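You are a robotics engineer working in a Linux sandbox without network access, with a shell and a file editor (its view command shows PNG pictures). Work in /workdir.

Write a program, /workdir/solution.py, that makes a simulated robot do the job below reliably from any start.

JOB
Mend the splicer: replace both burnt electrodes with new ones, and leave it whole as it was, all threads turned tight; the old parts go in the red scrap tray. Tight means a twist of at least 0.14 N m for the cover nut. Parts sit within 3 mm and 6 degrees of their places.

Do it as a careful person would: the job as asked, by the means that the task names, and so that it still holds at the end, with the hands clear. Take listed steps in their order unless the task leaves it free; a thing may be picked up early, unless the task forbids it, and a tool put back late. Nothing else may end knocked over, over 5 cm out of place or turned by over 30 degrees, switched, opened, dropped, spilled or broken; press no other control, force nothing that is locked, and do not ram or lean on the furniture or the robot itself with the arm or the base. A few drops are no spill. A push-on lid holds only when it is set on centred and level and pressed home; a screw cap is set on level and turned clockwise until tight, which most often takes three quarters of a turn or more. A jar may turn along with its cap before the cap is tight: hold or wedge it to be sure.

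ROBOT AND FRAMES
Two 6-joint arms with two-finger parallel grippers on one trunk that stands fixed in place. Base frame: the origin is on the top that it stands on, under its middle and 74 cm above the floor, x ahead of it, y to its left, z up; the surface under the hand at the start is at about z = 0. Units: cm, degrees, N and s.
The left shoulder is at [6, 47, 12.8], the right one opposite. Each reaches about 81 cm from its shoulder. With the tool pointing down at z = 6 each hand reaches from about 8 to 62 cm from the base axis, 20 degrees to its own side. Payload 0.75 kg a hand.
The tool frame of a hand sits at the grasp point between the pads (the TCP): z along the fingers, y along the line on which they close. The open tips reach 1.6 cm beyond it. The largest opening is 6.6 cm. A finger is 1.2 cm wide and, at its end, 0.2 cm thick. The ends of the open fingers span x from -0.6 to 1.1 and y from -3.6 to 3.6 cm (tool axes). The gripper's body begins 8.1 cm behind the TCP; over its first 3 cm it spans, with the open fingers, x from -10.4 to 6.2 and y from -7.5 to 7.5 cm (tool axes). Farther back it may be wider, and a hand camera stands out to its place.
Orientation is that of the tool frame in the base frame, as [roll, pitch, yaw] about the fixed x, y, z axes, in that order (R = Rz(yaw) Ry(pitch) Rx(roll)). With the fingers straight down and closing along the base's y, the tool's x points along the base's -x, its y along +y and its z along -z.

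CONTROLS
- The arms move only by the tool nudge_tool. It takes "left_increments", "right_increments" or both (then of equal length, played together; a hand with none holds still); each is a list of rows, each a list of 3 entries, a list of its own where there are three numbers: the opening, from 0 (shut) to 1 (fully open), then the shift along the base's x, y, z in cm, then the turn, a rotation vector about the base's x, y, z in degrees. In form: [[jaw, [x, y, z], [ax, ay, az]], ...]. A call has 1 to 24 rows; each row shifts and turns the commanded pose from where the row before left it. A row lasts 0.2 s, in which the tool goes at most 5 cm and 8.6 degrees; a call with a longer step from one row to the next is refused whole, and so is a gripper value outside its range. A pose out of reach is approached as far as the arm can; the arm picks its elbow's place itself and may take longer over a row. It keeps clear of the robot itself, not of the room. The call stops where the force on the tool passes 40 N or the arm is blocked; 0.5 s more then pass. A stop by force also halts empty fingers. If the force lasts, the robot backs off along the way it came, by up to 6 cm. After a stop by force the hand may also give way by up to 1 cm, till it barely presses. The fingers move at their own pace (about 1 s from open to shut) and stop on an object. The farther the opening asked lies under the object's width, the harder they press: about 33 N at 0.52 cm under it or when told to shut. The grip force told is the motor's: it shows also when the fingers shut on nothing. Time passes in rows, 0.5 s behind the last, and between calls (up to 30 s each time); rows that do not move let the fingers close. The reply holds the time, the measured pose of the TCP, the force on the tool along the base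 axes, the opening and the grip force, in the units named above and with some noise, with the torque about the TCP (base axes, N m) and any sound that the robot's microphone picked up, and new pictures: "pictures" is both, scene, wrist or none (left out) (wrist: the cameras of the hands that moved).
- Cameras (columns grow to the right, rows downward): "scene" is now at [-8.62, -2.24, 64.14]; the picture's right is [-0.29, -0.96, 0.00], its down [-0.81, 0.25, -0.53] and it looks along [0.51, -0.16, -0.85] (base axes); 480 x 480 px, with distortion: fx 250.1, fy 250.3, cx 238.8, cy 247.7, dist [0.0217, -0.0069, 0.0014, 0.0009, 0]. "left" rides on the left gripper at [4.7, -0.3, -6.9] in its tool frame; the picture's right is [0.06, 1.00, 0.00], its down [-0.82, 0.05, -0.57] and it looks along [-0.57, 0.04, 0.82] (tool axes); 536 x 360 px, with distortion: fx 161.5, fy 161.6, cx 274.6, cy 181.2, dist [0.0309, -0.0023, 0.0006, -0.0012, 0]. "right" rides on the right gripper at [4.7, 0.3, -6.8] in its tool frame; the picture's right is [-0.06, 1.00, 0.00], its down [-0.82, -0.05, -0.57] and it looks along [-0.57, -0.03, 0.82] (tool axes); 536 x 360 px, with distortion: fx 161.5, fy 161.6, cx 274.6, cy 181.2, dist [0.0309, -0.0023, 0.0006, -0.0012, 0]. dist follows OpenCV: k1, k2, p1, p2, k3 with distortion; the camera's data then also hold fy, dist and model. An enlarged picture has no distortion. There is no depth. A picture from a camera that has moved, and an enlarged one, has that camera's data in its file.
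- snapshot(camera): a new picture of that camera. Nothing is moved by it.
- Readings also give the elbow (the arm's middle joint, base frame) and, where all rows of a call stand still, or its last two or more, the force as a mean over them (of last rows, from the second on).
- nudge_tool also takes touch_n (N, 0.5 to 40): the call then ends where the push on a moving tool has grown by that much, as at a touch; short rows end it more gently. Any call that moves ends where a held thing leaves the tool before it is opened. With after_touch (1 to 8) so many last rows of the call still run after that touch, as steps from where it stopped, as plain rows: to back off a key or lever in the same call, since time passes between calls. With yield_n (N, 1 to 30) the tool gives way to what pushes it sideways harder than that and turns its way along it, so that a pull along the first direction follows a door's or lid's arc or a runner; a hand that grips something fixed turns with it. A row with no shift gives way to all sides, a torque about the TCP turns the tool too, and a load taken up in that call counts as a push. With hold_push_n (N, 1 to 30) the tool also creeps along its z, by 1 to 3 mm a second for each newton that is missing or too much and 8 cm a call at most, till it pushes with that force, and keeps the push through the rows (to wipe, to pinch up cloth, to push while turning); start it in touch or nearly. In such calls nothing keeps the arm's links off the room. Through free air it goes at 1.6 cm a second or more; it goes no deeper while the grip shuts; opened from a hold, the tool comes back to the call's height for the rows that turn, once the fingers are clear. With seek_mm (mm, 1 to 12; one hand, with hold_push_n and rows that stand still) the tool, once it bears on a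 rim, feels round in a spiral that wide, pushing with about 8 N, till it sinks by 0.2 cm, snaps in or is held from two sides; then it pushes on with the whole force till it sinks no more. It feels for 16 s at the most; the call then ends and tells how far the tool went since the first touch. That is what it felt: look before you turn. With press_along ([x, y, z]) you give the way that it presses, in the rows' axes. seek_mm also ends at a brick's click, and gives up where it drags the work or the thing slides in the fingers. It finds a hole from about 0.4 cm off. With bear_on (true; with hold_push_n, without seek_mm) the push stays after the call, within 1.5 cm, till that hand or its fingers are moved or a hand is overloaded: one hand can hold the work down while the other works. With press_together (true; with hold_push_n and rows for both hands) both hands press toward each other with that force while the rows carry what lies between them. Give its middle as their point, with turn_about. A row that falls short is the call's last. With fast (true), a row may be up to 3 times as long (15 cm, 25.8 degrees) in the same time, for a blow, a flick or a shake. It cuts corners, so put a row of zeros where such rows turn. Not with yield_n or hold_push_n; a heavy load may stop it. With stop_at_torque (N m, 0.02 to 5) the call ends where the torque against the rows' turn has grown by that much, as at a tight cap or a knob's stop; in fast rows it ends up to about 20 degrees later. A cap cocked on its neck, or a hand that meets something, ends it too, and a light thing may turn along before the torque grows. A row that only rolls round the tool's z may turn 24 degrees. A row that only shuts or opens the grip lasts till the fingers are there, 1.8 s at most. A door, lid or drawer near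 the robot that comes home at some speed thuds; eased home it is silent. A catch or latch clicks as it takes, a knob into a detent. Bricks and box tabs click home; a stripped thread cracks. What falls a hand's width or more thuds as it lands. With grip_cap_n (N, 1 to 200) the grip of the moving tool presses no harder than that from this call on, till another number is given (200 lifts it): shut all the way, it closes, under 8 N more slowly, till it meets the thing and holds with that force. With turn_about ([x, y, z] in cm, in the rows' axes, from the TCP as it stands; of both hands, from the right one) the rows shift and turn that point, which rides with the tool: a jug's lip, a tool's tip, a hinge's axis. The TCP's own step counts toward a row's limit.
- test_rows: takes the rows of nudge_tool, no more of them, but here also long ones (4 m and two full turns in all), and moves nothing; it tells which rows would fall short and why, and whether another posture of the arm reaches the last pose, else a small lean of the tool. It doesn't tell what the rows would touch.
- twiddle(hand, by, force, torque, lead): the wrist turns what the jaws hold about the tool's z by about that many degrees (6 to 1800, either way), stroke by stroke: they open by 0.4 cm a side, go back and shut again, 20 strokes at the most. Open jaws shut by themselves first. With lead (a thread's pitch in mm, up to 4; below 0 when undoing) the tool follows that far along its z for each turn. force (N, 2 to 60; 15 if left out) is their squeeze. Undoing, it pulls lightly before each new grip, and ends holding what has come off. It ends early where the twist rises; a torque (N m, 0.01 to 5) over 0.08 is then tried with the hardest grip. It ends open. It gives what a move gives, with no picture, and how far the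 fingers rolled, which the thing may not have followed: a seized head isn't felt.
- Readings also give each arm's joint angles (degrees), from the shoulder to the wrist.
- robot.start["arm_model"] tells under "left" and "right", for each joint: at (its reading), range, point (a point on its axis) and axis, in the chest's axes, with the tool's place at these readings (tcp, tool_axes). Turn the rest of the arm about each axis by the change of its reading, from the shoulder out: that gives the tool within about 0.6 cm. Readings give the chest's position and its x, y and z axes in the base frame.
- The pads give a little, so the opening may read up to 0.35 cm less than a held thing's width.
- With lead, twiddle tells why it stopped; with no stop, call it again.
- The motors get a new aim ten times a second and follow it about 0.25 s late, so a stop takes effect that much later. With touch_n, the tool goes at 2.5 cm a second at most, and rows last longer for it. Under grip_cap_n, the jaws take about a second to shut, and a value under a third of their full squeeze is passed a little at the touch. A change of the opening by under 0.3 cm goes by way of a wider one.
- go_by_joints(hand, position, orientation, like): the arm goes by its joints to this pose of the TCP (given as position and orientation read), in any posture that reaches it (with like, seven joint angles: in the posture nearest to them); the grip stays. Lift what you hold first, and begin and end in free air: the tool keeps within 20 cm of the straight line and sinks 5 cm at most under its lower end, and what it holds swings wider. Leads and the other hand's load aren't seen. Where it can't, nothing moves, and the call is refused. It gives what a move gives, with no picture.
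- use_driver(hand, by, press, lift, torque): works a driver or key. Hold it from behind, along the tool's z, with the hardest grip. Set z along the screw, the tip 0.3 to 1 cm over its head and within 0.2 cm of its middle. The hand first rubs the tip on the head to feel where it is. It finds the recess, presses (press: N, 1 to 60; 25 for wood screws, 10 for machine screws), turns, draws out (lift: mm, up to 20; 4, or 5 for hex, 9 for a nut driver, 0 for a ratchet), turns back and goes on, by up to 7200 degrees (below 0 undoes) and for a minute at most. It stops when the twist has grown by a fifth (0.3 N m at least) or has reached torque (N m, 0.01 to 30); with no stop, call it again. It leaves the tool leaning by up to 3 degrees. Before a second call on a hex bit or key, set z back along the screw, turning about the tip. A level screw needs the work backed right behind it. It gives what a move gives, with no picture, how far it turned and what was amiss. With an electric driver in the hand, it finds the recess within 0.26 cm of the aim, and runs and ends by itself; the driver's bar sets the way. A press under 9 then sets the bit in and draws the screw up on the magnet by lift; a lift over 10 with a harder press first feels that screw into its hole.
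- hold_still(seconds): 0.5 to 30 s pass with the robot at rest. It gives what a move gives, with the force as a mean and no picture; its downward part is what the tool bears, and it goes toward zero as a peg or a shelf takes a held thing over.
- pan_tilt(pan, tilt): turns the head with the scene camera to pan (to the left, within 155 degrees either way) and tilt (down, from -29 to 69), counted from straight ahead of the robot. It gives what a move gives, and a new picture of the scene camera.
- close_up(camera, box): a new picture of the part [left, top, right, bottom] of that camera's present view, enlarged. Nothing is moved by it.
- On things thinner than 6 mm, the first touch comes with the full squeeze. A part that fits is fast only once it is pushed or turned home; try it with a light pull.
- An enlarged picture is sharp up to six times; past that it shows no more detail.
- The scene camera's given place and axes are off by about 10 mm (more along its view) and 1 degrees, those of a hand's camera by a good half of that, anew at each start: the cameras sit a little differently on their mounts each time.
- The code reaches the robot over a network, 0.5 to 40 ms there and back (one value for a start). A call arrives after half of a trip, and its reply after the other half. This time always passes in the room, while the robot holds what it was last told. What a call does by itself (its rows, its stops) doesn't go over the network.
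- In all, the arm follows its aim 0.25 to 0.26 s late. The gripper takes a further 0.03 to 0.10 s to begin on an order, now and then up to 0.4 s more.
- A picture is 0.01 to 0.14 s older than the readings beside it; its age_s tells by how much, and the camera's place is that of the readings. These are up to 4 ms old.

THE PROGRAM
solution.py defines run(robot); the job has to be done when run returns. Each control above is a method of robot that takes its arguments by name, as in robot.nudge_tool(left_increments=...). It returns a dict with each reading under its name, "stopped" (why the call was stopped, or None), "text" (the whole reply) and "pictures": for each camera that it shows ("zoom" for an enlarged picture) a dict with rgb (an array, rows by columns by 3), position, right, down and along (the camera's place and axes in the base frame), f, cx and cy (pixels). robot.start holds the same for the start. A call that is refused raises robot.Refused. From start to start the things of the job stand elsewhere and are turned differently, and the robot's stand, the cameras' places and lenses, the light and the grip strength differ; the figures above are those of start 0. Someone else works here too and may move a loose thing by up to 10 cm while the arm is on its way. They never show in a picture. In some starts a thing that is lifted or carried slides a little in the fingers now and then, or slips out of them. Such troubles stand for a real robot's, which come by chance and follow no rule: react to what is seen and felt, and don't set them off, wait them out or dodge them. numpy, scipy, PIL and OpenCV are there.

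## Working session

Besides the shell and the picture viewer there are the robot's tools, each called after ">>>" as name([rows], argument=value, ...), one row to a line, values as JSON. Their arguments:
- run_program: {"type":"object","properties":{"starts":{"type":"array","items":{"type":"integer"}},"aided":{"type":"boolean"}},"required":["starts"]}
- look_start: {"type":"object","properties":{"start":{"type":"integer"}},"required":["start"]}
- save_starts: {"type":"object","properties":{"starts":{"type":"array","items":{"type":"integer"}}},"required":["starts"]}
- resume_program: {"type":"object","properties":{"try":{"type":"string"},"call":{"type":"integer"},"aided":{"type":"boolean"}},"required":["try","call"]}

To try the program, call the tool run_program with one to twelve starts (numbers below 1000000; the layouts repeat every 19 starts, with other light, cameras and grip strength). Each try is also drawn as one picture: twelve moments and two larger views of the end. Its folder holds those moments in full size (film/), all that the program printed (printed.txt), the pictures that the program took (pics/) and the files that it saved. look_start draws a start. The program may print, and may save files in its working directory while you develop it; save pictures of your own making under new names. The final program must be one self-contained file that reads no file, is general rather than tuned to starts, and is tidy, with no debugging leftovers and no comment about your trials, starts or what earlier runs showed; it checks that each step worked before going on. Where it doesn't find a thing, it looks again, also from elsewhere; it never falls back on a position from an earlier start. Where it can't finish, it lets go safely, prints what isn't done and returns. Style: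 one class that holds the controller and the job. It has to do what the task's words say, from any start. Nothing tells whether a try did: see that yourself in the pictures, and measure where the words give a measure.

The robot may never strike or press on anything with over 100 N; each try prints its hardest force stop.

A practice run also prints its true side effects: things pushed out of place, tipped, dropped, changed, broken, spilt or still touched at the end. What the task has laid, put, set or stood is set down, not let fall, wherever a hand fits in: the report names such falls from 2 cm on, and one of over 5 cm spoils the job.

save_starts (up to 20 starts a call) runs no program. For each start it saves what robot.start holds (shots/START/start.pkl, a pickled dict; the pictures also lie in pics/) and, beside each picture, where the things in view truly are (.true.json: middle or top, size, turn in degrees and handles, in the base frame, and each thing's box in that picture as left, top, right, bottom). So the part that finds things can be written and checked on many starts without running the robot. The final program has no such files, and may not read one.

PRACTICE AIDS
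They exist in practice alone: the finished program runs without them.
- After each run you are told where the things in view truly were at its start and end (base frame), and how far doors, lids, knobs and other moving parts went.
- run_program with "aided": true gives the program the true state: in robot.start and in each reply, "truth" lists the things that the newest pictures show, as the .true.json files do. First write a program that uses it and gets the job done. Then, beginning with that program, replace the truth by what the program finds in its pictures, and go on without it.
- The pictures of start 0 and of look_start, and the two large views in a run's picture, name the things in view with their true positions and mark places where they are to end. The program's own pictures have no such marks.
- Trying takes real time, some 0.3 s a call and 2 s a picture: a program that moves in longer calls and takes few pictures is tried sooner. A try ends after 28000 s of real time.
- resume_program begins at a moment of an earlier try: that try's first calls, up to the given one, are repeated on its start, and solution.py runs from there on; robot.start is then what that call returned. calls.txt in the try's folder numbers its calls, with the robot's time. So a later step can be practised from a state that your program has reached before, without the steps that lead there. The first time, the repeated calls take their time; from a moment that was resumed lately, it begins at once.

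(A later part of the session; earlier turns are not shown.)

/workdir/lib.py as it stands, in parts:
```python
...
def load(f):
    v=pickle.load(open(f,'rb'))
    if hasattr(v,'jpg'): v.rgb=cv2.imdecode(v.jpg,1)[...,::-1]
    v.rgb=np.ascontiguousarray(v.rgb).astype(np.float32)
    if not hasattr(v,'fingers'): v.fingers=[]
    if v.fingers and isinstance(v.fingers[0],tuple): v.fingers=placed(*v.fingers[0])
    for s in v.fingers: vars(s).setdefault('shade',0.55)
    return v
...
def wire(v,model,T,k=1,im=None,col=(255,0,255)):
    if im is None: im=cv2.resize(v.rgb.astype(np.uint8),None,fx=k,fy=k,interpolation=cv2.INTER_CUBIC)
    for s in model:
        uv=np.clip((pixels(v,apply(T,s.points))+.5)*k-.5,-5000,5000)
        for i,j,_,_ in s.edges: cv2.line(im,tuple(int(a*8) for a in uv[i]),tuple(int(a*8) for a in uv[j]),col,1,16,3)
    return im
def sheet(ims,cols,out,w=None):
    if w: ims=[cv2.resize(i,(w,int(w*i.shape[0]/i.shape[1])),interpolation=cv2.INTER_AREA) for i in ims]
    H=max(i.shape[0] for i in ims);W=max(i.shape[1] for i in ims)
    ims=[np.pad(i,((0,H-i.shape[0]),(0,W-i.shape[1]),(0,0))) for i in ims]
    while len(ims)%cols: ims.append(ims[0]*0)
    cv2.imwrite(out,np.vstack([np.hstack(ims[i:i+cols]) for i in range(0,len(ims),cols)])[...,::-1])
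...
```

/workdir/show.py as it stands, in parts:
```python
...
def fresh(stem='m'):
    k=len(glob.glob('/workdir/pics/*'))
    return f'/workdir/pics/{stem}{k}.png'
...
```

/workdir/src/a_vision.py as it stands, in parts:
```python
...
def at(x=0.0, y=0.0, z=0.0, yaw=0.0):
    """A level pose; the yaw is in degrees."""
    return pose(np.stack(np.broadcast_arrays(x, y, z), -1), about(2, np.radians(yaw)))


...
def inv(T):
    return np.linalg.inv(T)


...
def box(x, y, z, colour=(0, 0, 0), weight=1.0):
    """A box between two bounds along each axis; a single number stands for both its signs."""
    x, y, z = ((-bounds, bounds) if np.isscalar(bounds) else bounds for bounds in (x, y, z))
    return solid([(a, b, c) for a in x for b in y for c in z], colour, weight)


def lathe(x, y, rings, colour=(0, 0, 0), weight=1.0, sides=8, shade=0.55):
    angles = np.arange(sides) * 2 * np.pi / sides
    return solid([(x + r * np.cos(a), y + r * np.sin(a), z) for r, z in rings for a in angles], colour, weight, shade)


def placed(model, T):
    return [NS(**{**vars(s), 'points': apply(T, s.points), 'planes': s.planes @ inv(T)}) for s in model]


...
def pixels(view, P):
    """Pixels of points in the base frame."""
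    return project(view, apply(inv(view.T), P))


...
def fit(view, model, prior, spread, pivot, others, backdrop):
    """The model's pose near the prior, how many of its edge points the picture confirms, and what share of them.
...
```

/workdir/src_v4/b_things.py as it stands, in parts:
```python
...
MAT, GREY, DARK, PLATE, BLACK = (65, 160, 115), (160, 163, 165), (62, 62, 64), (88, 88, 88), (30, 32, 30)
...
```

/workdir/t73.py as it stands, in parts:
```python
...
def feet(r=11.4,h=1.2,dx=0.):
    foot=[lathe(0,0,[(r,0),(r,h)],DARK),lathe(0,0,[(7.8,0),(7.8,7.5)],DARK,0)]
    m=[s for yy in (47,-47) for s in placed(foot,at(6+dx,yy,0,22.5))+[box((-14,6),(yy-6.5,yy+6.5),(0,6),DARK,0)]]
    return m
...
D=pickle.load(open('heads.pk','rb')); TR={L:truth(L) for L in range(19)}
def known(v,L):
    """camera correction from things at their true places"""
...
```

```bash
cd /workdir && sed -n 690,1010p src/d_job.py; cat t73.py; cat t60.py; cat t61.py
```

```text
        """Updates how a part lies in the fingers, where it may have slid or swung round; False if it has swung."""
        self.check_grip(arm, item)
        before = where(item)
        found = [self.match(view, item, before, (0.2, 0.25, 2.0 if item.turns else 0.7, 2.0))]
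        if found[0].quality < 0.88:
            for swing, slide in product((0, -20, 20, -45, 45, -70, 70, -90, 90), (0, -0.5, 0.5)):
                change = moved(np.eye(4), TIPS - [0, 0, 0.3], np.array([0, 0, slide, 0, np.radians(swing), 0]))
                found.append(self.match(view, item, arm.T @ change @ item.T, (0.3, 0.3, 8.0, 6.0) if swing else (
                    0.3, 0.3, 2.0 if item.turns else 0.7, 6.0)))
                found[-1].doubt += 55 if swing else 8
        best = max(found, key=evidence)
        if best.quality < CONFIRMED:
            raise Setback(f'the {item.name} is not seen in the fingers')
        item.T = inv(arm.T) @ best.T
        return angle(before[2, :3], best.T[2, :3]) < 6

    def put(self, way, item):
        """Sets a part down and lets go of it; False if it is not yet as it should be."""
        arm, carrier = way.arm, way.carrier

        def above(height):
            return at(z=height) @ where(carrier) @ way.place @ inv(item.T)

        if not (self.seat if carrier is self.splicer else self.set_down)(way, item, above):
            return False
        self.open(arm, min(max(way.grasp.opening, arm.width + 1.0), FULL_OPENING))
        self.line(arm, backed(arm.T, NEAR), 0.5)
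        if carrier is self.splicer and item is not self.hood:
            self.observe(arm, item, FINE)
        self.line(arm, backed(arm.T, HOVER - NEAR))
        if carrier is not self.splicer:
            if not upright(way.place):
                self.find(arm, item, where(item)[:3, 3], 5)
            self.observe(arm, item, ROUGH)
            return item.on is carrier
        off = gap(item.seat, item.T)
        return self.snapped if item is self.hood else np.hypot(*off[:2]) < 0.26 and abs(off[2]) < 0.22 and (
            not item.turns or np.degrees(np.linalg.norm(off[3:])) < 4.5)

    def set_down(self, way, item, above):
        """Lowers a part till it bears on the mat or the tray's floor; False if the way has to be planned anew."""
        arm, carrier = way.arm, way.carrier
        self.travel(arm, backed(above(0), HOVER))
        before = where(carrier)
        view = self.observe(arm, carrier, ROUGH) if carrier else self.look(arm)
        if not self.check_hold(arm, view, item) or apart(before, where(carrier)) > 2.5:
            return False
        if carrier:
            carrier.T = levelled(carrier.T)
            self.line(arm, above(3.0))
        self.line(arm, above(1.2))
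        short = self.lower(arm, above(-1.2))
        self.check_grip(arm, item)
        if not 0.1 < short < 2.2:
            raise Setback(f'the {item.name} did not come to rest at the right height')
        item.on, item.T = carrier, inv(where(carrier)) @ steadied(item, where(item))
        return True

    def seat(self, way, item, above):
        """Fits a part into its seat; False if the way has to be planned anew."""
        arm = way.arm
        self.travel(arm, above(4.5))
        before = self.splicer.T
        if item in self.nuts:
            self.roll(arm, self.sweep(arm, item)[0])
            way.place = at(*item.seat[:3, 3], heading(inv(self.splicer.T) @ where(item)))
        view = self.look(arm) if item is self.hood else self.observe(arm, self.splicer, ROUGH)
        if not self.check_hold(arm, view, item) or apart(before, self.splicer.T) > 2.5:
            return False
        self.line(arm, above(item.entry + 0.6))
        view = self.look(arm)
        if not self.check_hold(arm, view, item):
            self.line(arm, backed(arm.T, 3.0))
            return False
        if item is not self.hood and not self.track(view, self.splicer, FINE):
            raise Setback('the splicer is not where it was')
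        (self.screw_on if item in self.nuts else self.slide_in)(arm, item, above)
        item.on, item.T = self.splicer, item.seat
        return True

    def touch_down(self, arm, item, above, rest):
        """Lowers a part onto its seat; how far above the height of its rest it meets something."""
        self.settle(arm, above(item.entry + 0.3), item.T[:3, 3], 0.06, 0.2)
        short = self.lower(arm, above(rest - 0.7), 0.32) - 0.7
        self.check_grip(arm, item)
        return short

    def slide_in(self, arm, item, above):
        """Lowers a part into its guides, and feels about if it comes to bear on their rim."""
        short = self.touch_down(arm, item, above, 0.0)
        for x, y in WIGGLE[1:]:
            if short < 0.17 or item is self.hood and short < 0.5:
                break
            self.line(arm, pose(self.splicer.T[:3, :3] @ [0.12 * x, 0.12 * y, 0]) @ above(short - 0.25), 0.1, 0)
            if gap(above(short), arm.T)[2] < -0.1:
                self.lower(arm, above(-0.7), 0.32)
            short = gap(above(0), arm.T)[2]
        if item is self.hood and short < 0.6:
            self.press_home(arm)
        elif -0.5 < short < 0.17:
            self.relax(arm)
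        else:
            raise Setback(f'the {item.name} does not go into its seat')

    def press_home(self, arm):
        """Presses the hood down, and feels about until it snaps in. The push stays on while the fingers let go."""
        rest = arm.T
        for x, y in WIGGLE:
            self.line(arm, pose(self.splicer.T[:3, :3] @ [0.2 * x, 0.2 * y, -0.9]) @ rest, 0.3, 0)
            if self.snapped:
                return

    def sight_deck(self, way):
        """Measures the splicer from where the hand will set the hood on it, since the hood will hide it then."""
        self.open(way.arm, FULL_OPENING)
        for spread, height in ((ROUGH, HOVER), (FINE, 0.0)):
            self.travel(way.arm, backed(self.splicer.T @ way.place @ way.grasp.T, height + NEAR))
            self.observe(way.arm, self.splicer, spread)

    # ------------------------------------------------------------ the nuts

    def sweep(self, arm, nut):
        """The angles between which the hand can roll freely where it is."""
        angles = np.arange(-150, 151, 15)
        q = np.c_[np.tile(arm.q[:5], (len(angles), 1)), np.radians(angles)]
        free = clearance(arm, q, nut.grasps[0].opening, NO_LOAD, self.obstacles(self.splicer)) > 0
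        now = np.degrees(arm.q[5])
        return (max([-150, *(angles[~free & (angles < now)] + 15)]), min([150, *(angles[~free & (angles > now)] - 15)]))

    def regrip(self, arm, nut, roll):
        """Lets go of a nut, rolls the hand to this angle and grips the nut again, right on its axis."""
        grasp = nut.grasps[0]
        self.relax(arm)
        self.open(arm, grasp.opening)
        self.roll(arm, roll)
        self.observe(arm, self.splicer, FINE)
        axis = apply(self.splicer.T, nut.T[:3, 3])
        self.settle(arm, at(*axis, heading(arm.T) + 180) @ grasp.T, (0, 0, TIPS[2]))
        self.shut(arm, nut, grasp)

    def comes_off(self, arm):
        """Pulls lightly at what the hand holds; how far that lifts it, or 0 if it is fast."""
        self.relax(arm)
        height, reach = arm.T[2, 3], polar(arm, arm.T[:3, 3])[0]
        self.follow(arm, [arm.q - [0, 0.45 / reach, 0, 0, 0, 0]], 0)
        return arm.T[2, 3] - height if arm.T[2, 3] > height + 0.15 else 0.0

    def unscrew(self, arm, nut):
        """Turns a nut until a light pull lifts it."""
        (low, high), (x, y, down) = self.sweep(arm, nut), nut.seat[:3, 3]
        nut.T = at(x, y, np.clip(nut.T[2, 3], down, down + THREAD_LENGTH))
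        for _ in range(3600 // max(high - low, 60)):
            self.regrip(arm, nut, high)
            self.roll(arm, low)
            self.check_grip(arm, nut, KNURL)
            nut.T = at(x, y, min(nut.T[2, 3] + THREAD_PITCH * (high - low) / 360, down + THREAD_LENGTH))
            if nut.T[2, 3] > down + 0.7 * THREAD_LENGTH and (lifted := self.comes_off(arm)):
                nut.T = at(z=lifted) @ nut.T
                return
        raise Setback(f'the {nut.name} does not come off')

    def screw_on(self, arm, nut, above):
        """Sets a nut on its stud and tightens it. Where on the camera's line of sight the nut is held shows only as
        it touches the stud."""
        for _ in range(3):
            short = self.touch_down(arm, nut, above, THREAD_LENGTH)
            if abs(short) < 0.2:
                return self.tighten(arm, nut)
            sight = apply(nut.T, nut.cue.patch) - arm.eye[:3, 3]
            nut.T = pose(sight * short / sight[2]) @ nut.T
            self.line(arm, at(z=0.6) @ arm.T, 0.3)
        raise Setback(f'the {nut.name} does not meet its stud')

    def tighten(self, arm, nut):
        """Turns a nut down until it is tight. The fingers let go of it only once its thread is felt to hold; if they
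        slide round it before it is clearly tight, they take a new grip."""
        (low, high), (x, y, down) = self.sweep(arm, nut), nut.seat[:3, 3]
        turned, idle, borne, stalled = 0.0, [], [], False
        self.follow(arm, [arm.q + np.radians([0, 0.15, 0, 0, 0, 0])], 0)
        while turned < 3000 and len(borne) < 4 and max(borne, default=0) < TIGHT + 0.025:
            if stalled or np.degrees(arm.q[5]) > high - 5:
                if nut.on is arm and self.comes_off(arm):
                    raise Setback(f'the {nut.name} does not catch its thread')
                nut.on, nut.T = self.splicer, at(x, y, down + max(THREAD_LENGTH - THREAD_PITCH * turned / 360, 0))
                self.regrip(arm, nut, low)
            start, friction = np.degrees(arm.q[5]), np.clip(np.median(idle or [0.05]), 0.02, 0.08)
            if not stalled and self.roll(arm, min(start + 150, high), 6.5, stop_at_torque=0.1) \
                    and arm.twist < friction + 0.06:
                idle.append(arm.twist)
            elif stalled := (twist := self.snug(arm) - friction) > 0.08:
                borne.append(twist)
            turned += np.degrees(arm.q[5]) - start
            self.check_grip(arm, nut, KNURL)
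        self.relax(arm)
        nut.on, nut.T = self.splicer, at(x, y, down + max(THREAD_LENGTH - THREAD_PITCH * turned / 360, 0))
        if max(borne, default=0) < TIGHT or nut.T[2, 3] > down + 0.2 * THREAD_LENGTH:
            raise Setback(f'the {nut.name} jams or does not get tight')
        print(f'The {nut.name} is tight at {max(borne):.2f} N m.')

    def snug(self, arm):
        """Turns on in small steps, until the twist is ample or the fingers must be sliding; the highest twist."""
        twists = [0.0, arm.twist]
        while len(twists) < 14 and np.mean(twists[-2:]) < TIGHT + 0.09 and arm.aim[5] < LIMITS[1, 5]:
            self.roll(arm, np.degrees(arm.aim[5]) + 2.5)
            twists = sorted([*twists, arm.twist])
        return np.mean(twists[-2:])

    # ------------------------------------------------------------ the job

    def draw_back(self):
        """Lets go of what a hand grips but does not carry, and draws the hands back from the work."""
        for arm in self.arms:
            if not at_home(arm):
                if self.load_of(arm) is None and arm.jaw == 0:
                    self.open(arm, min(arm.width + 1.2, FULL_OPENING))
                if reachable(solve(arm, backed(arm.T, HOVER))):
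                    self.line(arm, backed(arm.T, HOVER), 0.8)

    def recover(self, item):
        """Finds everything on the table anew after a setback."""
        dropped = item.on in self.arms and item.on.width < EMPTY
        if dropped:
            item.on, item.T = None, levelled(where(item), 0.0)
        self.draw_back()
        self.survey([other for other in self.known() if other.on in (None, self.holder)
                     and other not in (item, self.leaflet)])
        if item.on not in self.arms and (item.seat is None or not self.retrieve(item, dropped)):
            self.search(item)

    def move(self, item, carrier):
        """Takes a part into the splicer, into the tray or (carrier None) onto the mat. After a setback a part that
        is still held is first put on the mat, for a new grip."""
        trouble, effort, self.misses, self.finds = None, 0, [], []
        while effort < TRIES:
            try:
                effort += 1
                if trouble:
                    effort += 3
                    self.recover(item)
                    effort -= 3
                self.outset = self.outset or self.glance(item)
                way = self.plan(item, None if trouble and item.on in self.arms else carrier)
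                trouble = None
                if item is self.hood and way.carrier is self.splicer and item.on not in (way.arm, self.splicer):
                    self.sight_deck(way)
                if (item.on is way.arm or self.pick(way, item)) and self.put(way, item):
                    self.outset = None
                    if way.carrier is carrier:
                        return
            except self.troubles as setback:
                trouble = setback
        raise trouble or Setback(f'the {item.name} does not stay in its place')

    def insist(self, step):
        """Takes a step that moves no part, and after a setback takes it anew."""
        for _ in range(3):
            with suppress(*self.troubles):
                return step()
            with suppress(*self.troubles):
                self.recover(self.splicer)
        step()

    def prepare(self):
        """Clears the head's view, and calibrates the cameras and the hands."""
        for arm in self.arms:
            home = solve(arm, arm.home)
            self.follow(arm, joint_path([arm.q, np.r_[arm.q[0], home[1:5], arm.q[5]], home])[1:])
            self.calibrate_eye(arm)
        self.survey([])
        self.search(self.splicer)
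        seen = self.splicer.T
        for arm in sorted(self.arms, key=lambda arm: -polar(arm, seen[:3, 3])[0]):
            self.calibrate_lean(arm)
        error = (seen - self.splicer.T)[:3, 3] * [1, 1, 0]
        self.head_error = error if np.linalg.norm(error) < 4 else np.zeros(3)
        self.survey([self.holder])
        for item in (self.tray, *self.new):
            self.search(item)

    def orient(self):
        """Finds out which way round the splicer stands, now that its inside shows."""
        view = self.look(self.peer(apply(self.splicer.T, (0, 0, 3))), self.splicer.T[:3, 3], 1.5)
        fits = [self.match(view, self.splicer, self.splicer.T @ at(yaw=yaw), ROUGH) for yaw in (0, 180)]
        best = max(fits, key=merit)
        if best.quality < 0.78:
            raise Setback('the inside of the splicer is not seen')
        self.splicer.T, self.hood.seat = best.T, at(yaw=0 if best is fits[0] else 180)

    def steps(self):
        stages = [('take off', [self.hood], None), ('take off', [self.bridge, *self.nuts, *self.covers], None),
                  ('scrap', self.burnt, self.tray), ('fit', self.new, self.splicer),
                  ('put back', [*self.covers, *self.nuts, self.bridge, self.hood], self.splicer)]
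        steps = [(f'{verb} the {item.name}', partial(self.move, item, carrier))
                 for verb, items, carrier in stages for item in items]
        return [('find the things', partial(self.insist, self.prepare)), steps[0],
                ('look into the splicer', partial(self.insist, self.orient)), *steps[1:],
                ('take the hands away', partial(self.insist, self.make_way))]

    def give_up(self):
        """Sets down what a hand still carries, and takes the hands home."""
        loads = [partial(self.move, item, None) for item in self.things if item.on in self.arms]
        for step in (self.draw_back, *loads, self.make_way):
            with suppress(*self.troubles):
                step()

    def run(self):
        steps = self.steps()
        try:
            while steps:
                steps[0][1]()
                steps.pop(0)
        except self.troubles as trouble:
            print(f'Stopped: {trouble}. Not done: {", ".join(name for name, _ in steps)}.')
            self.give_up()


def run(robot):
    SplicerRepair(robot).run()
from show import *
import os
job=offline_job()
def feet(r=11.4,h=1.2,dx=0.):
    foot=[lathe(0,0,[(r,0),(r,h)],DARK),lathe(0,0,[(7.8,0),(7.8,7.5)],DARK,0)]
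    m=[s for yy in (47,-47) for s in placed(foot,at(6+dx,yy,0,22.5))+[box((-14,6),(yy-6.5,yy+6.5),(0,6),DARK,0)]]
    return m
if not os.path.exists('heads.pk'):
    D=[]
    for run in sorted(glob.glob('runs/04[2346]_start*')):
        for f in sorted(glob.glob(f'{run}/v/00*.pkl')):
            v=load(f)
            if v.arm is None: D.append((run,f)); break
    pickle.dump(D,open('heads.pk','wb'))
D=pickle.load(open('heads.pk','rb')); TR={L:truth(L) for L in range(19)}
def known(v,L):
    """camera correction from things at their true places"""
    out=[]
    for name,item in (('splicer body',job.splicer),('red scrap tray',job.tray),('electrode holder',job.holder)):
        ts=TR[L].get(name,[])
        if not ts: continue
        t=ts[0]; T=at(t['centre'][0],t['centre'][1],10 if item is job.splicer else 0,t['yaw'])
        model=item.model+(job.hood.model if item is job.splicer else [])
        r=max((fit(v,model,at(a,b)@T,(1.2,.05,.1,1.5),item.cue.patch,[],MAT) for a,b in ((0,0),)),key=merit)
        if r.quality>.75: out.append((name[:7],(r.T-T)[:2,3],T[:2,3]))
    return out
if __name__=='__main__':
    res={}
    for run,f in D[int(sys.argv[1])::2][:14]:
        v=load(f); L=int(run.split('start')[1])%19; T0=v.T.copy(); line=run[5:]
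        for tag,spread,pivot in (('none',None,None),('cam',(1.,1.5,1.,1.),T0[:3,3]),('gnd',(2.,1.5,.5,1.),np.array([6.,0,0]))):
            v.T=T0
            if spread:
                r=fit(v,feet(),np.eye(4),spread,pivot,[],MAT); v.T=inv(r.T)@T0; line+=' | q %.2f %s'%(r.quality,six(r.T).round(1))
            k=known(v,L); res.setdefault(tag,[]).extend(e for _,e,_ in k); line+=' %s '%tag+' '.join(str(e.round(1)) for _,e,_ in k)
        print(line,flush=True)
    for tag,E in res.items(): E=np.array(E); print(tag,len(E),'mean',E.mean(0),'std',E.std(0),'max',np.abs(E).max(0))
from t36 import *
def prep(path):
    job=state_job(path); job.misses=[]; job.finds=[]; job.barred=set()
    job.robot=NS(test_rows=lambda **k:{'text':''}); job.make_way=lambda arm=None:None
    for a in job.arms: a.q=solve(a,a.home); a.T=a.home; a.aim=a.q; a.width=3
    n=[0]; ca=job.can_approach
    def c(*a): n[0]+=1; return ca(*a)
    job.can_approach=c; job.n=n
    return job
def desc(w): return '%s %.1f grasp %s w%.1f to %s %s'%(w.arm.name,w.cost,six(w.grasp.T@pose(TIPS,DOWN)).round(1),w.grasp.width,w.carrier and w.carrier.name,six(w.place).round())
def chain(job,it,carrier):
    for k in range(4):
        t=time.time(); job.n[0]=0
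        try: w=job.plan(it,carrier)
        except Setback as e: print('   FAIL',e,job.n,'%.0fs'%(time.time()-t)); return
        print('  ',it.name,desc(w),job.n,'%.0fs'%(time.time()-t),flush=True)
        it.on,it.T=w.carrier,w.place
        if w.carrier is carrier: return
if __name__=='__main__':
    job=prep(glob.glob('runs/043_start50/state08_*')[0])
    for it in job.burnt: chain(job,it,job.tray)
    for it in job.new: chain(job,it,job.splicer)
from t60 import *
seen=set()
for run in sorted(glob.glob('runs/04[0-3]_start*')+glob.glob('runs/03[0-9]_start*'),reverse=True):
    L=int(run.split('start')[1])%19; f=glob.glob(run+'/state08_*')
    if L in seen or not f or L%2!=int(sys.argv[1]): continue
    try: job=prep(f[0]); job.table.places
    except Exception as e: continue
    seen.add(L); print('LAYOUT',L,run)
    for it in job.burnt: chain(job,it,job.tray)
    for it in job.new: chain(job,it,job.splicer)
```

```bash
cd /workdir && cat t70.py t71.py; sed -n 1,60p show.py; cat lib.py | head -60; nproc
```

```text
from t60 import *
job=prep(glob.glob('runs/046_start88/state11_*')[0]); L,R=job.arms; it=job.new[1]
print({t.name:six(where(t)).round(1).tolist() for t in job.known() if t.on is not job.splicer}, np.degrees(R.lean),np.degrees(L.lean))
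P=job.table.places; 
print('     '+' '.join('%3d'%y for y in P[0,::3,1] if -30<y<25))
spots=job.places(it,None)
best={}
for g in it.grasps:
    c=job.put_costs(R,it,g,None,spots)
    for s,k in zip(spots,c):
        key=(round(s[0,3]),round(s[1,3])); best[key]=min(best.get(key,np.inf),k+g.cost)
for i in range(0,len(P),3):
    x=P[i,0,0]
    if -5<x<62: print('%3d  '%x+' '.join(('%3.0f'%best[(round(x),round(P[i,j,1]))] if (round(x),round(P[i,j,1])) in best else ' .%d'%min(job.table.room[i,j],9)) for j in range(0,len(P),3) if -30<P[i,j,1]<25))
from t60 import *
job=prep(glob.glob('runs/046_start88/state11_*')[0]); L,R=job.arms; it=job.new[1]
job.splicer.T[2,3]=10
def rooms(A,T,w):
    q=solve(A,np.stack([T,backed(T,5)])); out={}
    for o in (job.leaflet,job.splicer):
        Tt,e,wr=forward(A,q); Tt=leaned(A,Tt); S=placed(o.bulk,o.T)
        out[o.name[:4]]=(clearance(A,q,w,NO_LOAD,S).round(1).tolist(), 'hand %.1f'%distance(apply(Tt[0],HAND),S).min(), 'fore %.1f'%distance(np.linspace(e[0],wr[0],12),S).min(),'wrist %.1f'%distance(np.linspace(wr[0],backed(Tt[0],13)[:3,3],12),S).min())
    return out
for x,y in ((33,-1),(33,2),(36,-1),(36,2),(36,5),(33,5),(39,2),(36,8),(39,8)):
    res=[]
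    for yaw in range(0,360,15):
        for g in it.grasps:
            T=at(x,y,0,yaw)@g.T; st=strain(R,T)
            if np.isfinite(st):
                q=solve(R,np.stack([T,backed(T,5)])); room=clearance(R,q,2.3,NO_LOAD,job.obstacles(it)).min()
                res.append((room,float(st),yaw,six(g.T@pose(TIPS,DOWN))[3:].round(),T))
    res.sort(key=lambda r:-r[0]); print(x,y,len(res))
    for r in res[:3]: print('   room %.1f strain %.0f yaw %d'%r[:3],r[3],rooms(R,r[4],2.3))
import sys
from lib import *
def offline_job():
    class R: start=pickle.load(open('/workdir/shots/0/start.pkl','rb')); Refused=Exception
    job=SplicerRepair.__new__(SplicerRepair); job.synchronise=lambda arm: None; job.__init__(R); return job
def restore(job,v):
    names={t.name:t for t in job.things}
    for t in job.things:
        if t.name in v.state:
            on,T,W=v.state[t.name]
            if on in ('left','right'):
                arm=[a for a in job.arms if a.name==on][0]; arm.T=W@inv(T); t.on=arm
            else: t.on=on and names[on]
            t.T=T
        elif t.on is None: t.T=None
    return names
def fits(run):
    out=[]
    with open(f'{run}/v/fits.pkl','rb') as f:
        try:
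            while 1: out.append(pickle.load(f))
        except EOFError: pass
    return out
def fresh(stem='m'):
    k=len(glob.glob('/workdir/pics/*'))
    return f'/workdir/pics/{stem}{k}.png'
if __name__=='__main__':
    job=offline_job(); ims=[]; cols=2; w=None
    for spec in sys.argv[1:]:
        if spec.startswith('c='): cols=int(spec[2:]); continue
        if spec.startswith('w='): w=int(spec[2:]); continue
        if spec.startswith('0') and '_' in spec: run='/workdir/runs/'+spec; F=fits(run); continue
        raw=spec.endswith('r'); n=int(spec.rstrip('r'))
        v=load(f'{run}/v/{n:03d}.pkl'); names=restore(job,v); im=v.rgb.astype(np.uint8)
        mine=[f for f in F if f[0]==n]; best={}
        for f in mine:
            if f[1] not in best or f[6]>=best[f[1]][6]: best[f[1]]=f
        for _,name,prior,spread,loose,T,q in ([] if raw else best.values()):
            r=job.match(v,names[name],prior,spread,loose and names[loose]); im=draw(v,r,1,im)
            print(n,name,spread,'was %.2f now %.2f'%(q,r.quality),six(r.T),len(r.good) if hasattr(r,'good') else 0)
            if r.quality>.5 and names[name].T is not None: names[name].T=inv(where(names[name].on))@r.T
        cv2.putText(im,str(n),(5,20),0,.6,(255,255,0),2); ims.append(im)
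    out=fresh(); sheet(ims,min(cols,len(ims)),out,w); print(out)
import glob,pickle,time,json
for _f in sorted(glob.glob('/workdir/src/[a-d]_*.py')): exec(compile(open(_f).read(),_f,'exec'))
np.set_printoptions(precision=2,suppress=True,linewidth=200)
def six(T): return np.r_[T[:3,3],Rot.from_matrix(T[:3,:3]).as_rotvec(degrees=True)]
def load(f):
    v=pickle.load(open(f,'rb'))
    if hasattr(v,'jpg'): v.rgb=cv2.imdecode(v.jpg,1)[...,::-1]
    v.rgb=np.ascontiguousarray(v.rgb).astype(np.float32)
    if not hasattr(v,'fingers'): v.fingers=[]
    if v.fingers and isinstance(v.fingers[0],tuple): v.fingers=placed(*v.fingers[0])
    for s in v.fingers: vars(s).setdefault('shade',0.55)
    return v
def draw(v,res,k=1,im=None):
    if im is None: im=cv2.resize(v.rgb.astype(np.uint8),None,fx=k,fy=k,interpolation=cv2.INTER_CUBIC)
    if getattr(res,'edges',None) is not None:
        uv=pixels(v,apply(res.T@inv(res.turned),res.edges.P))
        for p,g in zip(uv,res.good): cv2.circle(im,tuple(int(a*8) for a in (p+.5)*k-.5),7,(0,255,255) if g else (255,0,0),-1,16,3)
    return im
def wire(v,model,T,k=1,im=None,col=(255,0,255)):
    if im is None: im=cv2.resize(v.rgb.astype(np.uint8),None,fx=k,fy=k,interpolation=cv2.INTER_CUBIC)
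    for s in model:
        uv=np.clip((pixels(v,apply(T,s.points))+.5)*k-.5,-5000,5000)
        for i,j,_,_ in s.edges: cv2.line(im,tuple(int(a*8) for a in uv[i]),tuple(int(a*8) for a in uv[j]),col,1,16,3)
    return im
def sheet(ims,cols,out,w=None):
    if w: ims=[cv2.resize(i,(w,int(w*i.shape[0]/i.shape[1])),interpolation=cv2.INTER_AREA) for i in ims]
    H=max(i.shape[0] for i in ims);W=max(i.shape[1] for i in ims)
    ims=[np.pad(i,((0,H-i.shape[0]),(0,W-i.shape[1]),(0,0))) for i in ims]
    while len(ims)%cols: ims.append(ims[0]*0)
    cv2.imwrite(out,np.vstack([np.hstack(ims[i:i+cols]) for i in range(0,len(ims),cols)])[...,::-1])
def truth(layout):
    T={}
    for f in glob.glob(f'/workdir/shots/{layout}/pics/*.true.json')+glob.glob(f'/workdir/runs/02[56]_start{layout+19}/*.pkl'):
        if f.endswith('pkl'): j=pickle.load(open(f,'rb')).truth or []
        else: j=json.load(open(f)); j=j if isinstance(j,list) else j.get('things',j)
        for t in j:
            if 'centre' in t: T[(t['name'],tuple(t['centre']))]=t
    out={}
    for (n,_),t in T.items(): out.setdefault(n,[]).append(t)
    return out
2
```

```bash
cd /workdir && cp -r src src_v5 && cat > t74.py <<'E'
from t73 import *
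ims=[]
for run,f in D[::8][:4]:
    v=load(f); r=fit(v,feet(),np.eye(4),(1.,1.5,1.,1.),v.T[:3,3],[],MAT); print(run,r.quality,v.size)
    im=wire(v,feet(),r.T,2)
    raw=cv2.resize(v.rgb.astype(np.uint8),None,fx=2,fy=2,interpolation=cv2.INTER_CUBIC)
    for yy in (47,-47):
        u=(pixels(v,np.array([6.,yy,0]))*2).astype(int); H=130
        P=np.pad(raw,((H,H),(H,H),(0,0))); Q=np.pad(im,((H,H),(H,H),(0,0)))
        ims+=[P[u[1]:u[1]+2*H,u[0]:u[0]+2*H],Q[u[1]:u[1]+2*H,u[0]:u[0]+2*H]]
out=fresh(); sheet(ims,4,out); print(out)
E
python3 t74.py
```

```text
runs/042_start40 0.7945205479452051 [480 480]
runs/042_start54 0.8801955990220047 [480 480]
runs/043_start58 0.582214765100671 [480 480]
runs/044_start69 0.6443298969072165 [480 480]
/workdir/pics/m39.png
```

View /workdir/pics/m39.png

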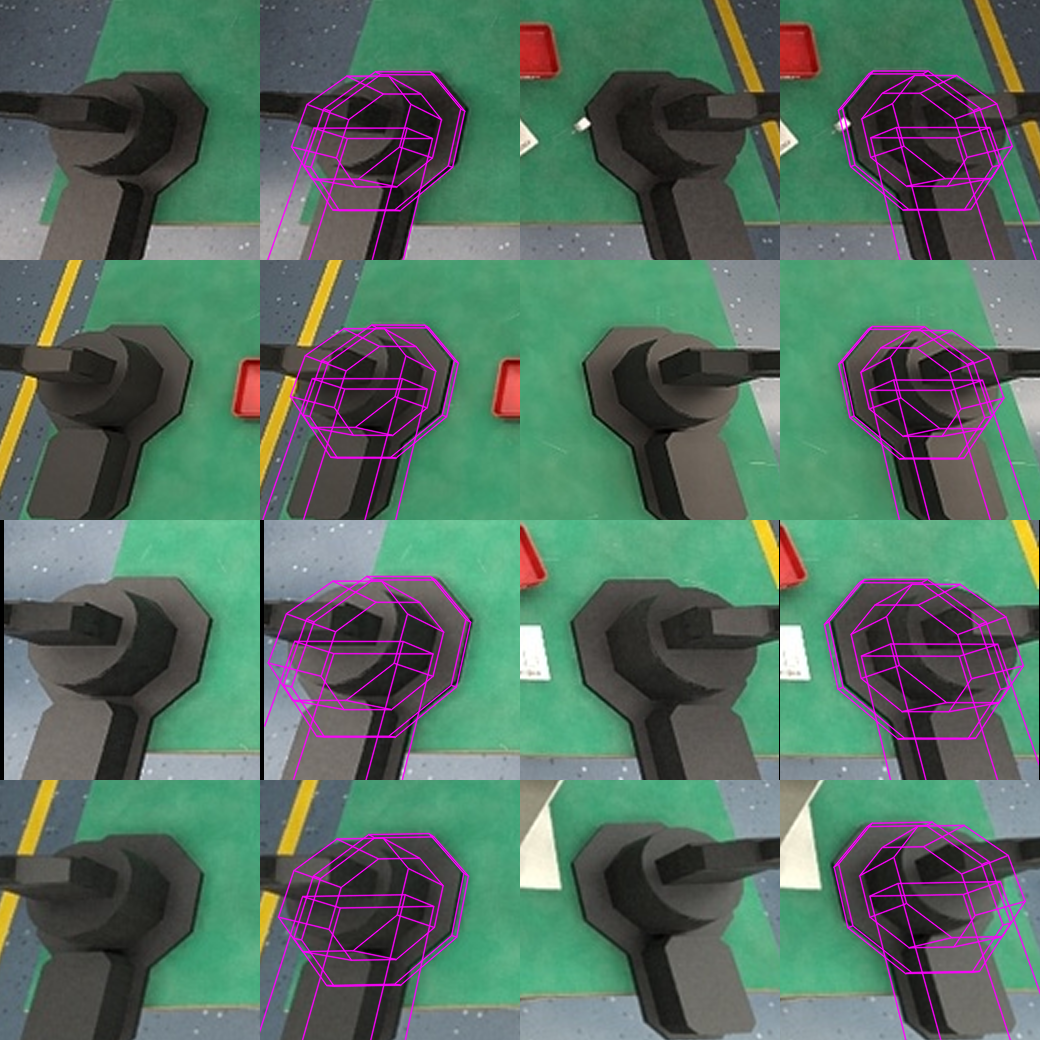

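```bash
cd /workdir && cat > t75.py <<'E'
from t73 import *
def feet2(r=11.4,h=1.2,dx=0.,r2=None):
    m=[]
    for side in (1,-1):
        T=at(6+dx,47*side,0)
        m+=placed([lathe(0,0,[(r,0),(r2 or r,h)],DARK)],T@at(yaw=22.5))
        m+=placed([box((-20,0),6.5,(0,6),DARK,0),box(12,(2*side,14*side),(0,6),DARK,0)],T)
    return m
if __name__=='__main__':
    res={}
    for run,f in D[int(sys.argv[1])::2]:
        v=load(f); L=int(run.split('start')[1])%19; T0=v.T.copy(); line=run[5:]
        for tag,m in (('a',feet2()),('b',feet2(11.4,.6)),('c',feet2(11.7,.8))):
            v.T=T0
            r=fit(v,m,np.eye(4),(1.,1.5,1.,1.),T0[:3,3],[],MAT); v.T=inv(r.T)@T0; line+=' | q %.2f d %.0f'%(r.quality,r.doubt)
            k=known(v,L); res.setdefault(tag,[]).extend(e for _,e,_ in k); line+=' %s '%tag+' '.join(str(e.round(1)) for _,e,_ in k)
        print(line,flush=True)
    for tag,E in res.items(): E=np.array(E); print(tag,len(E),'mean',E.mean(0),'median',np.median(E,0),'std',E.std(0),'max',np.abs(E).max(0))
E
(timeout 400 python3 t75.py 0 > o0.txt & timeout 400 python3 t75.py 1 > o1.txt; wait); cut -c1-200 o0.txt o1.txt
```

```text
042_start40 | q 0.64 d 0 a [ 0.4 -1. ] [ 0.3 -0.9] [ 0.4 -1. ] | q 1.00 d 0 b [ 0.2 -0.3] [0.  0.1] [ 0.2 -0.1] | q 1.00 d 1 c [ 0.5 -0.3] [0.4 0.1] [ 0.6 -0.1]
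042_start46 | q 0.00 d 0 a [-0.1 -0.2] [-0.1 -0.2] [-0.  -0.3] | q 1.00 d 0 b [0.1 0.2] [0.1 0.3] [0.2 0.2] | q 1.00 d 0 c [0.4 0.2] [ 0.4 -0.1] [0.5 0.2]
042_start49 | q 0.57 d 1 a [ 0.3 -1.1] [ 0.3 -1.2] | q 0.93 d 2 b [ 0.  -0.1] [0.  0.1] | q 0.85 d 1 c [ 0.4 -0.6] [ 0.4 -0.7]
042_start51 | q 0.74 d 1 a [ 0.4 -0.5] [0.  0.2] [ 0.4 -0.8] | q 0.86 d 1 b [ 0.2 -0.5] [-0.2  0.2] [ 0.1 -0.8] | q 0.80 d 1 c [ 0.5 -0.5] [0.2 0.1] [ 0.4 -0.8]
042_start54 | q 0.00 d 0 a [0.6 0.6] [0.9 1. ] | q 1.00 d 1 b [-0.1  0.4] [0.2 0.2] | q 0.95 d 0 c [0.6 0.4] [1.1 0.5]
042_start56 | q 0.67 d 1 a [0.4 0.7] [0.4 0.5] [0.3 0.8] | q 1.00 d 1 b [ 0.2 -0. ] [0.1 0.2] [0.2 0.1] | q 1.00 d 2 c [ 0.5 -0.1] [0.5 0.2] [0.5 0.1]
043_start47 | q 0.52 d 1 a [0.4 0.5] [0.2 0.6] [0.5 0.8] | q 0.97 d 1 b [0.2 0. ] [-0.  -0.1] [0.2 0.1] | q 0.97 d 2 c [0.5 0. ] [ 0.4 -0.1] [0.6 0.1]
043_start51 | q 0.56 d 1 a [ 0.5 -0.6] [ 0.1 -0.1] [ 0.3 -1.1] | q 0.86 d 1 b [ 0.6 -0.1] [ 0.5 -0.1] [ 0.6 -0.2] | q 1.00 d 1 c [ 0.4 -0. ] [0.4 0.1] [0.6 0.1]
043_start58 | q 0.64 d 0 a [0.1 0.6] [-0.2  0.6] [0.  0.7] | q 0.97 d 0 b [0.2 0.3] [0.  0.2] [0.1 0.2] | q 0.96 d 1 c [0.5 0.1] [0.3 0.1] [0.5 0.1]
043_start60 | q 0.77 d 0 a [-0.3 -0.1] [ 0.1 -0.4] [ 0.1 -0.3] | q 0.97 d 0 b [ 0.  -0.4] [ 0.  -0.4] [ 0.2 -0.4] | q 0.90 d 0 c [-0.2 -0.2] [ 0.2 -0.3] [ 0.2 -0.3]
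043_start62 | q 0.64 d 1 a [-0.  0.] [-0.   0.2] [-0.1  0.6] | q 0.89 d 2 b [0.  0.2] [-0.1  0.2] [0.2 0.6] | q 0.89 d 2 c [0.1 0.1] [-0.1  0.1] [0.2 0.6]
043_start64 | q 0.79 d 1 a [0.1 0.1] [0.1 0.6] [0.7 0.7] | q 0.86 d 0 b [0.  0.1] [-0.   0.4] [0.3 0.5] | q 1.00 d 1 c [ 0.5 -0.2] [0.4 0.2] [ 0.5 -0. ]
044_start69 | q 0.62 d 2 a [0.  0.5] [0.3 0.1] | q 0.96 d 3 b [-0.2  0.2] [-0.1 -0.3] | q 0.93 d 2 c [0.2 0.1] [0.4 0.2]
044_start71 | q 0.00 d 0 a [0.9 0.8] [0.8 0.3] [0.1 0.3] | q 0.70 d 0 b [0.7 0.8] [0.3 0. ] [-0.2  0.6] | q 0.55 d 0 c [1.  0.9] [0.7 0. ] [0.1 0.6]
044_start73 | q 0.00 d 0 a [-0.2 -0. ] [-0.3 -0.6] | q 0.94 d 0 b [-0.1  0.1] [ 0.1 -0.4] | q 0.95 d 0 c [0.2 0.1] [ 0.5 -0.4]
044_start75 | q 0.58 d 1 a [ 0.6 -0.2] [ 0.3 -0.1] [ 0.5 -0.2] | q 0.97 d 1 b [0.3 0.2] [0.  0.3] [0.2 0.1] | q 0.97 d 1 c [0.7 0.2] [0.4 0.3] [0.5 0.1]
044_start77 | q 0.64 d 1 a [0.5 0.8] [0.4 0.5] [0.4 0.8] | q 0.95 d 0 b [0.4 0.3] [0.1 0.3] [0.1 0.1] | q 0.95 d 1 c [0.7 0.3] [0.4 0.2] [0.4 0.1]
044_start79 | q 0.85 d 2 a [-0.4 -0.2] [-0.  -0.3] [ 0.  -0.3] | q 0.94 d 2 b [-0.1  0. ] [-0.1  0.1] [ 0.1 -0. ] | q 0.95 d 2 c [0.4 0.3] [0.2 0.6] [0.5 0.6]
046_start81 | q 0.57 d 0 a [0.4 0.2] [0.1 0.3] [0.5 0.6] | q 0.97 d 0 b [ 0.2 -0.1] [-0.1  0.2] [ 0.2 -0. ] | q 0.97 d 0 c [ 0.6 -0.1] [0.4 0.2] [ 0.5 -0. ]
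046_start83 | q 0.52 d 1 a [0.1 0.6] [-0.   0.7] [-0.1  0.8] | q 0.97 d 1 b [0. 0.] [0.1 0.2] [0.1 0.2] | q 0.85 d 1 c [0.5 0.3] [0.5 0.2] [0.4 0.3]
046_start85 | q 0.80 d 1 a [0.4 0.7] [-0.   1.1] [0.6 1.2] | q 1.00 d 2 b [0.2 0. ] [0.1 0.3] [0.2 0.1] | q 1.00 d 2 c [ 0.5 -0. ] [0.4 0.3] [0.5 0.1]
046_start87 | q 0.55 d 1 a [ 0.5 -1. ] [ 0.3 -1.1] | q 0.93 d 1 b [0.3 0. ] [0.1 0.3] | q 0.84 d 1 c [ 0.7 -0.4] [ 0.4 -0.5]
046_start89 | q 0.69 d 1 a [0.2 0.5] [0.3 0.3] [0.4 0.8] | q 1.00 d 1 b [0.  0.1] [ 0.1 -0.2] [0.1 0.2] | q 1.00 d 1 c [0.3 0.1] [0.3 0.3] [0.5 0.2]
046_start91 | q 0.46 d 1 a [-0.   1.6] [0.1 1.8] [0.4 1.9] | q 0.77 d 1 b [0.5 0.5] [0.8 0.7] [0.1 0.7] | q 0.85 d 1 c [-0.1  0.2] [ 0.2 -0.2] [0.4 0. ]
a 67 mean [0.24 0.19] median [0.27 0.3 ] std [0.28 0.7 ] max [0.94 1.92]
b 67 mean [0.14 0.1 ] median [0.11 0.14] std [0.19 0.29] max [0.77 0.84]
c 67 mean [0.42 0.06] median [0.44 0.11] std [0.21 0.31] max [1.11 0.87]
042_start42 | q 0.00 d 0 a [-1.2 -0. ] [-1.1  0.6] [-1.2  0.7] | q 1.00 d 1 b [0.1 0.1] [-0.1 -0. ] [0.2 0.1] | q 1.00 d 1 c [0.4 0.1] [ 0.3 -0. ] [0.5 0.1]
042_start47 | q 0.63 d 2 a [ 0.4 -0.3] [0.3 0. ] [ 0.5 -0.2] | q 0.85 d 1 b [0.1 0.3] [-0.1  0.4] [0.3 0.5] | q 0.97 d 2 c [0.5 0. ] [ 0.4 -0.1] [0.6 0.1]
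042_start50 | q 0.63 d 1 a [ 0.5 -1. ] [ 0.5 -0.5] | q 1.00 d 1 b [ 0.  -0.1] [ 0.2 -0.3] | q 1.00 d 1 c [ 0.2 -0.3] [ 0.4 -0.2]
042_start53 | q 0.78 d 2 a [-0.4  0.8] [-0.2  0.1] | q 0.97 d 2 b [-0.   0.3] [ 0.  -0.1] | q 0.90 d 2 c [0.6 0.6] [0.3 1.2]
042_start55 | q 0.73 d 1 a [ 0.  -0.6] [ 0.3 -0.4] [ 0.5 -0.7] | q 0.94 d 1 b [-0.2  0.2] [-0.1  0. ] [0.3 0.2] | q 0.97 d 0 c [ 0.2 -0. ] [ 0.2 -0.1] [0.7 0. ]
042_start57 | q 0.00 d 0 a [-2.   0.8] [-1.6  1.7] | q 1.00 d 2 b [ 0.1 -0.1] [-0.   0.3] [0.1 0.1] | q 1.00 d 3 c [ 0.4 -0.1] [0.3 0.3] [0.5 0.1]
043_start50 | q 0.68 d 1 a [ 0.5 -0.9] [ 0.4 -0.4] | q 1.00 d 1 b [-0.  -0.1] [ 0.1 -0.3] | q 1.00 d 1 c [ 0.4 -0.1] [ 0.5 -0.2]
043_start57 | q 0.00 d 0 a [-2.   0.9] [-1.6  1.7] | q 1.00 d 2 b [ 0.1 -0.1] [0.  0.3] [0.2 0.1] | q 1.00 d 3 c [ 0.4 -0.1] [0.4 0.3] [0.5 0.1]
043_start59 | q 0.57 d 1 a [-0.1 -0.1] [ 0.2 -0.1] [ 0.2 -0.3] | q 0.97 d 2 b [0.  0.1] [ 0.1 -0.2] [0.2 0.1] | q 0.97 d 2 c [0.3 0.1] [0.5 0.2] [0.5 0.1]
043_start61 | q 0.69 d 1 a [0.2 0.2] [0.2 0.4] [0.7 0.7] | q 1.00 d 0 b [0.1 0.5] [-0.   0.5] [0.3 0.7] | q 0.97 d 1 c [0.5 0.4] [0.4 0.1] [0.5 0.3]
043_start63 | q 0.66 d 1 a [ 0.4 -0.5] [ 0.2 -0.1] [ 0.5 -0.3] | q 1.00 d 0 b [ 0.3 -0. ] [ 0.  -0.2] [0.2 0.1] | q 1.00 d 1 c [ 0.6 -0.1] [ 0.4 -0.2] [0.5 0.1]
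043_start67 | q 0.70 d 1 a [0.  0.4] [0.2 0.2] [0.5 0.4] | q 0.91 d 1 b [0.3 0.1] [0.4 0.2] [0.1 0.3] | q 0.95 d 1 c [ 0.5 -0.2] [ 0.7 -0.2] [ 0.4 -0.1]
044_start70 | q 0.52 d 1 a [ 0.2 -0.7] [ 0.2 -0.4] [ 0.5 -0.4] | q 0.93 d 1 b [-0.1 -0.5] [-0.1 -0.1] [ 0.2 -0.1] | q 0.97 d 1 c [ 0.3 -0.5] [ 0.3 -0.1] [ 0.6 -0.1]
044_start72 | q 0.00 d 0 a [-0.1  0.2] [ 0.2 -0. ] | q 1.00 d 0 b [0.  0.2] [ 0.  -0.1] | q 1.00 d 0 c [0.4 0.2] [ 0.4 -0.1]
044_start74 | q 0.71 d 1 a [0.1 0.3] [0.1 0.5] [0.5 0.6] | q 1.00 d 0 b [-0.1 -0.3] [0.1 0.1] [ 0.2 -0.1] | q 1.00 d 0 c [ 0.2 -0.3] [ 0.3 -0.2] [ 0.6 -0.1]
044_start76 | q 0.60 d 0 a [0.  0.3] [0.  1.1] [0.7 1.1] | q 0.95 d 2 b [ 0.  -0.2] [-0.1 -0.1] [0.3 0.1] | q 0.95 d 1 c [ 0.4 -0.2] [ 0.3 -0.2] [0.6 0.1]
044_start78 | q 0.00 d 0 a [-1.1 -0.2] [-1.2 -0.1] [-0.7 -0.1] | q 1.00 d 2 b [ 0.2 -0.1] [0.1 0.2] [ 0.2 -0. ] | q 1.00 d 2 c [ 0.6 -0.1] [0.5 0.1] [ 0.6 -0.1]
044_start80 | q 0.87 d 3 a [-0.2 -0.6] [-0.4  0. ] [ 0.  -0.2] | q 0.93 d 2 b [ 0.3 -0.3] [ 0.1 -0.1] [ 0.2 -0.1] | q 0.85 d 1 c [ 0.7 -1.3] [ 0.6 -1.5] [ 0.3 -1.8]
046_start82 | q 0.48 d 1 a [0.6 0.9] [0.4 0.5] [0.1 0.9] | q 0.97 d 3 b [0.1 0. ] [0.  0.2] [0.1 0.2] | q 0.61 d 2 c [0.7 0.6] [0.6 0. ] [0.2 0.5]
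046_start84 | q 0.00 d 0 a [1.3 0.8] [-0.1  0.8] [0.9 0.8] | q 1.00 d 1 b [ 0.2 -0. ] [0.1 0.2] [0.2 0.1] | q 1.00 d 1 c [ 0.5 -0. ] [0.4 0.2] [0.6 0.1]
046_start86 | q 0.78 d 0 a [ 0.3 -0.3] [ 0.2 -0.5] [-0.2 -0.3] | q 1.00 d 0 b [ 0. -0.] [-0.  -0.2] [ 0.2 -0. ] | q 1.00 d 0 c [ 0.4 -0. ] [ 0.3 -0.2] [-0.1  0. ]
046_start88 | q 0.71 d 2 a [-0.1 -0.3] [ 0.3 -0.2] [ 0.7 -0.4] | q 0.93 d 2 b [-0.4 -0. ] [-0. -0.] [ 0.2 -0.2] | q 0.93 d 2 c [0.2 0.2] [ 0.6 -0. ] [1.  0.2]
046_start90 | q 0.74 d 0 a [ 0.2 -0.1] [0.1 0.4] [0.7 0.6] | q 1.00 d 1 b [ 0.2 -0.3] [0.  0.3] [0.3 0. ] | q 1.00 d 1 c [ 0.5 -0.3] [0.4 0.3] [ 0.6 -0. ]
046_start92 | q 0.66 d 1 a [-0.1  0.3] [ 0.4 -0.5] | q 0.91 d 1 b [-0.3  0.3] [ 0.2 -0.3] | q 0.95 d 1 c [0.2 0.5] [0.6 0.1]
a 65 mean [0.01 0.12] median [ 0.19 -0.02] std [0.67 0.59] max [2.05 1.7 ]
b 67 mean [0.09 0.04] median [0.09 0.01] std [0.15 0.23] max [0.42 0.7 ]
c 67 mean [ 0.44 -0.03] median [ 0.44 -0.02] std [0.17 0.41] max [0.95 1.83]
```

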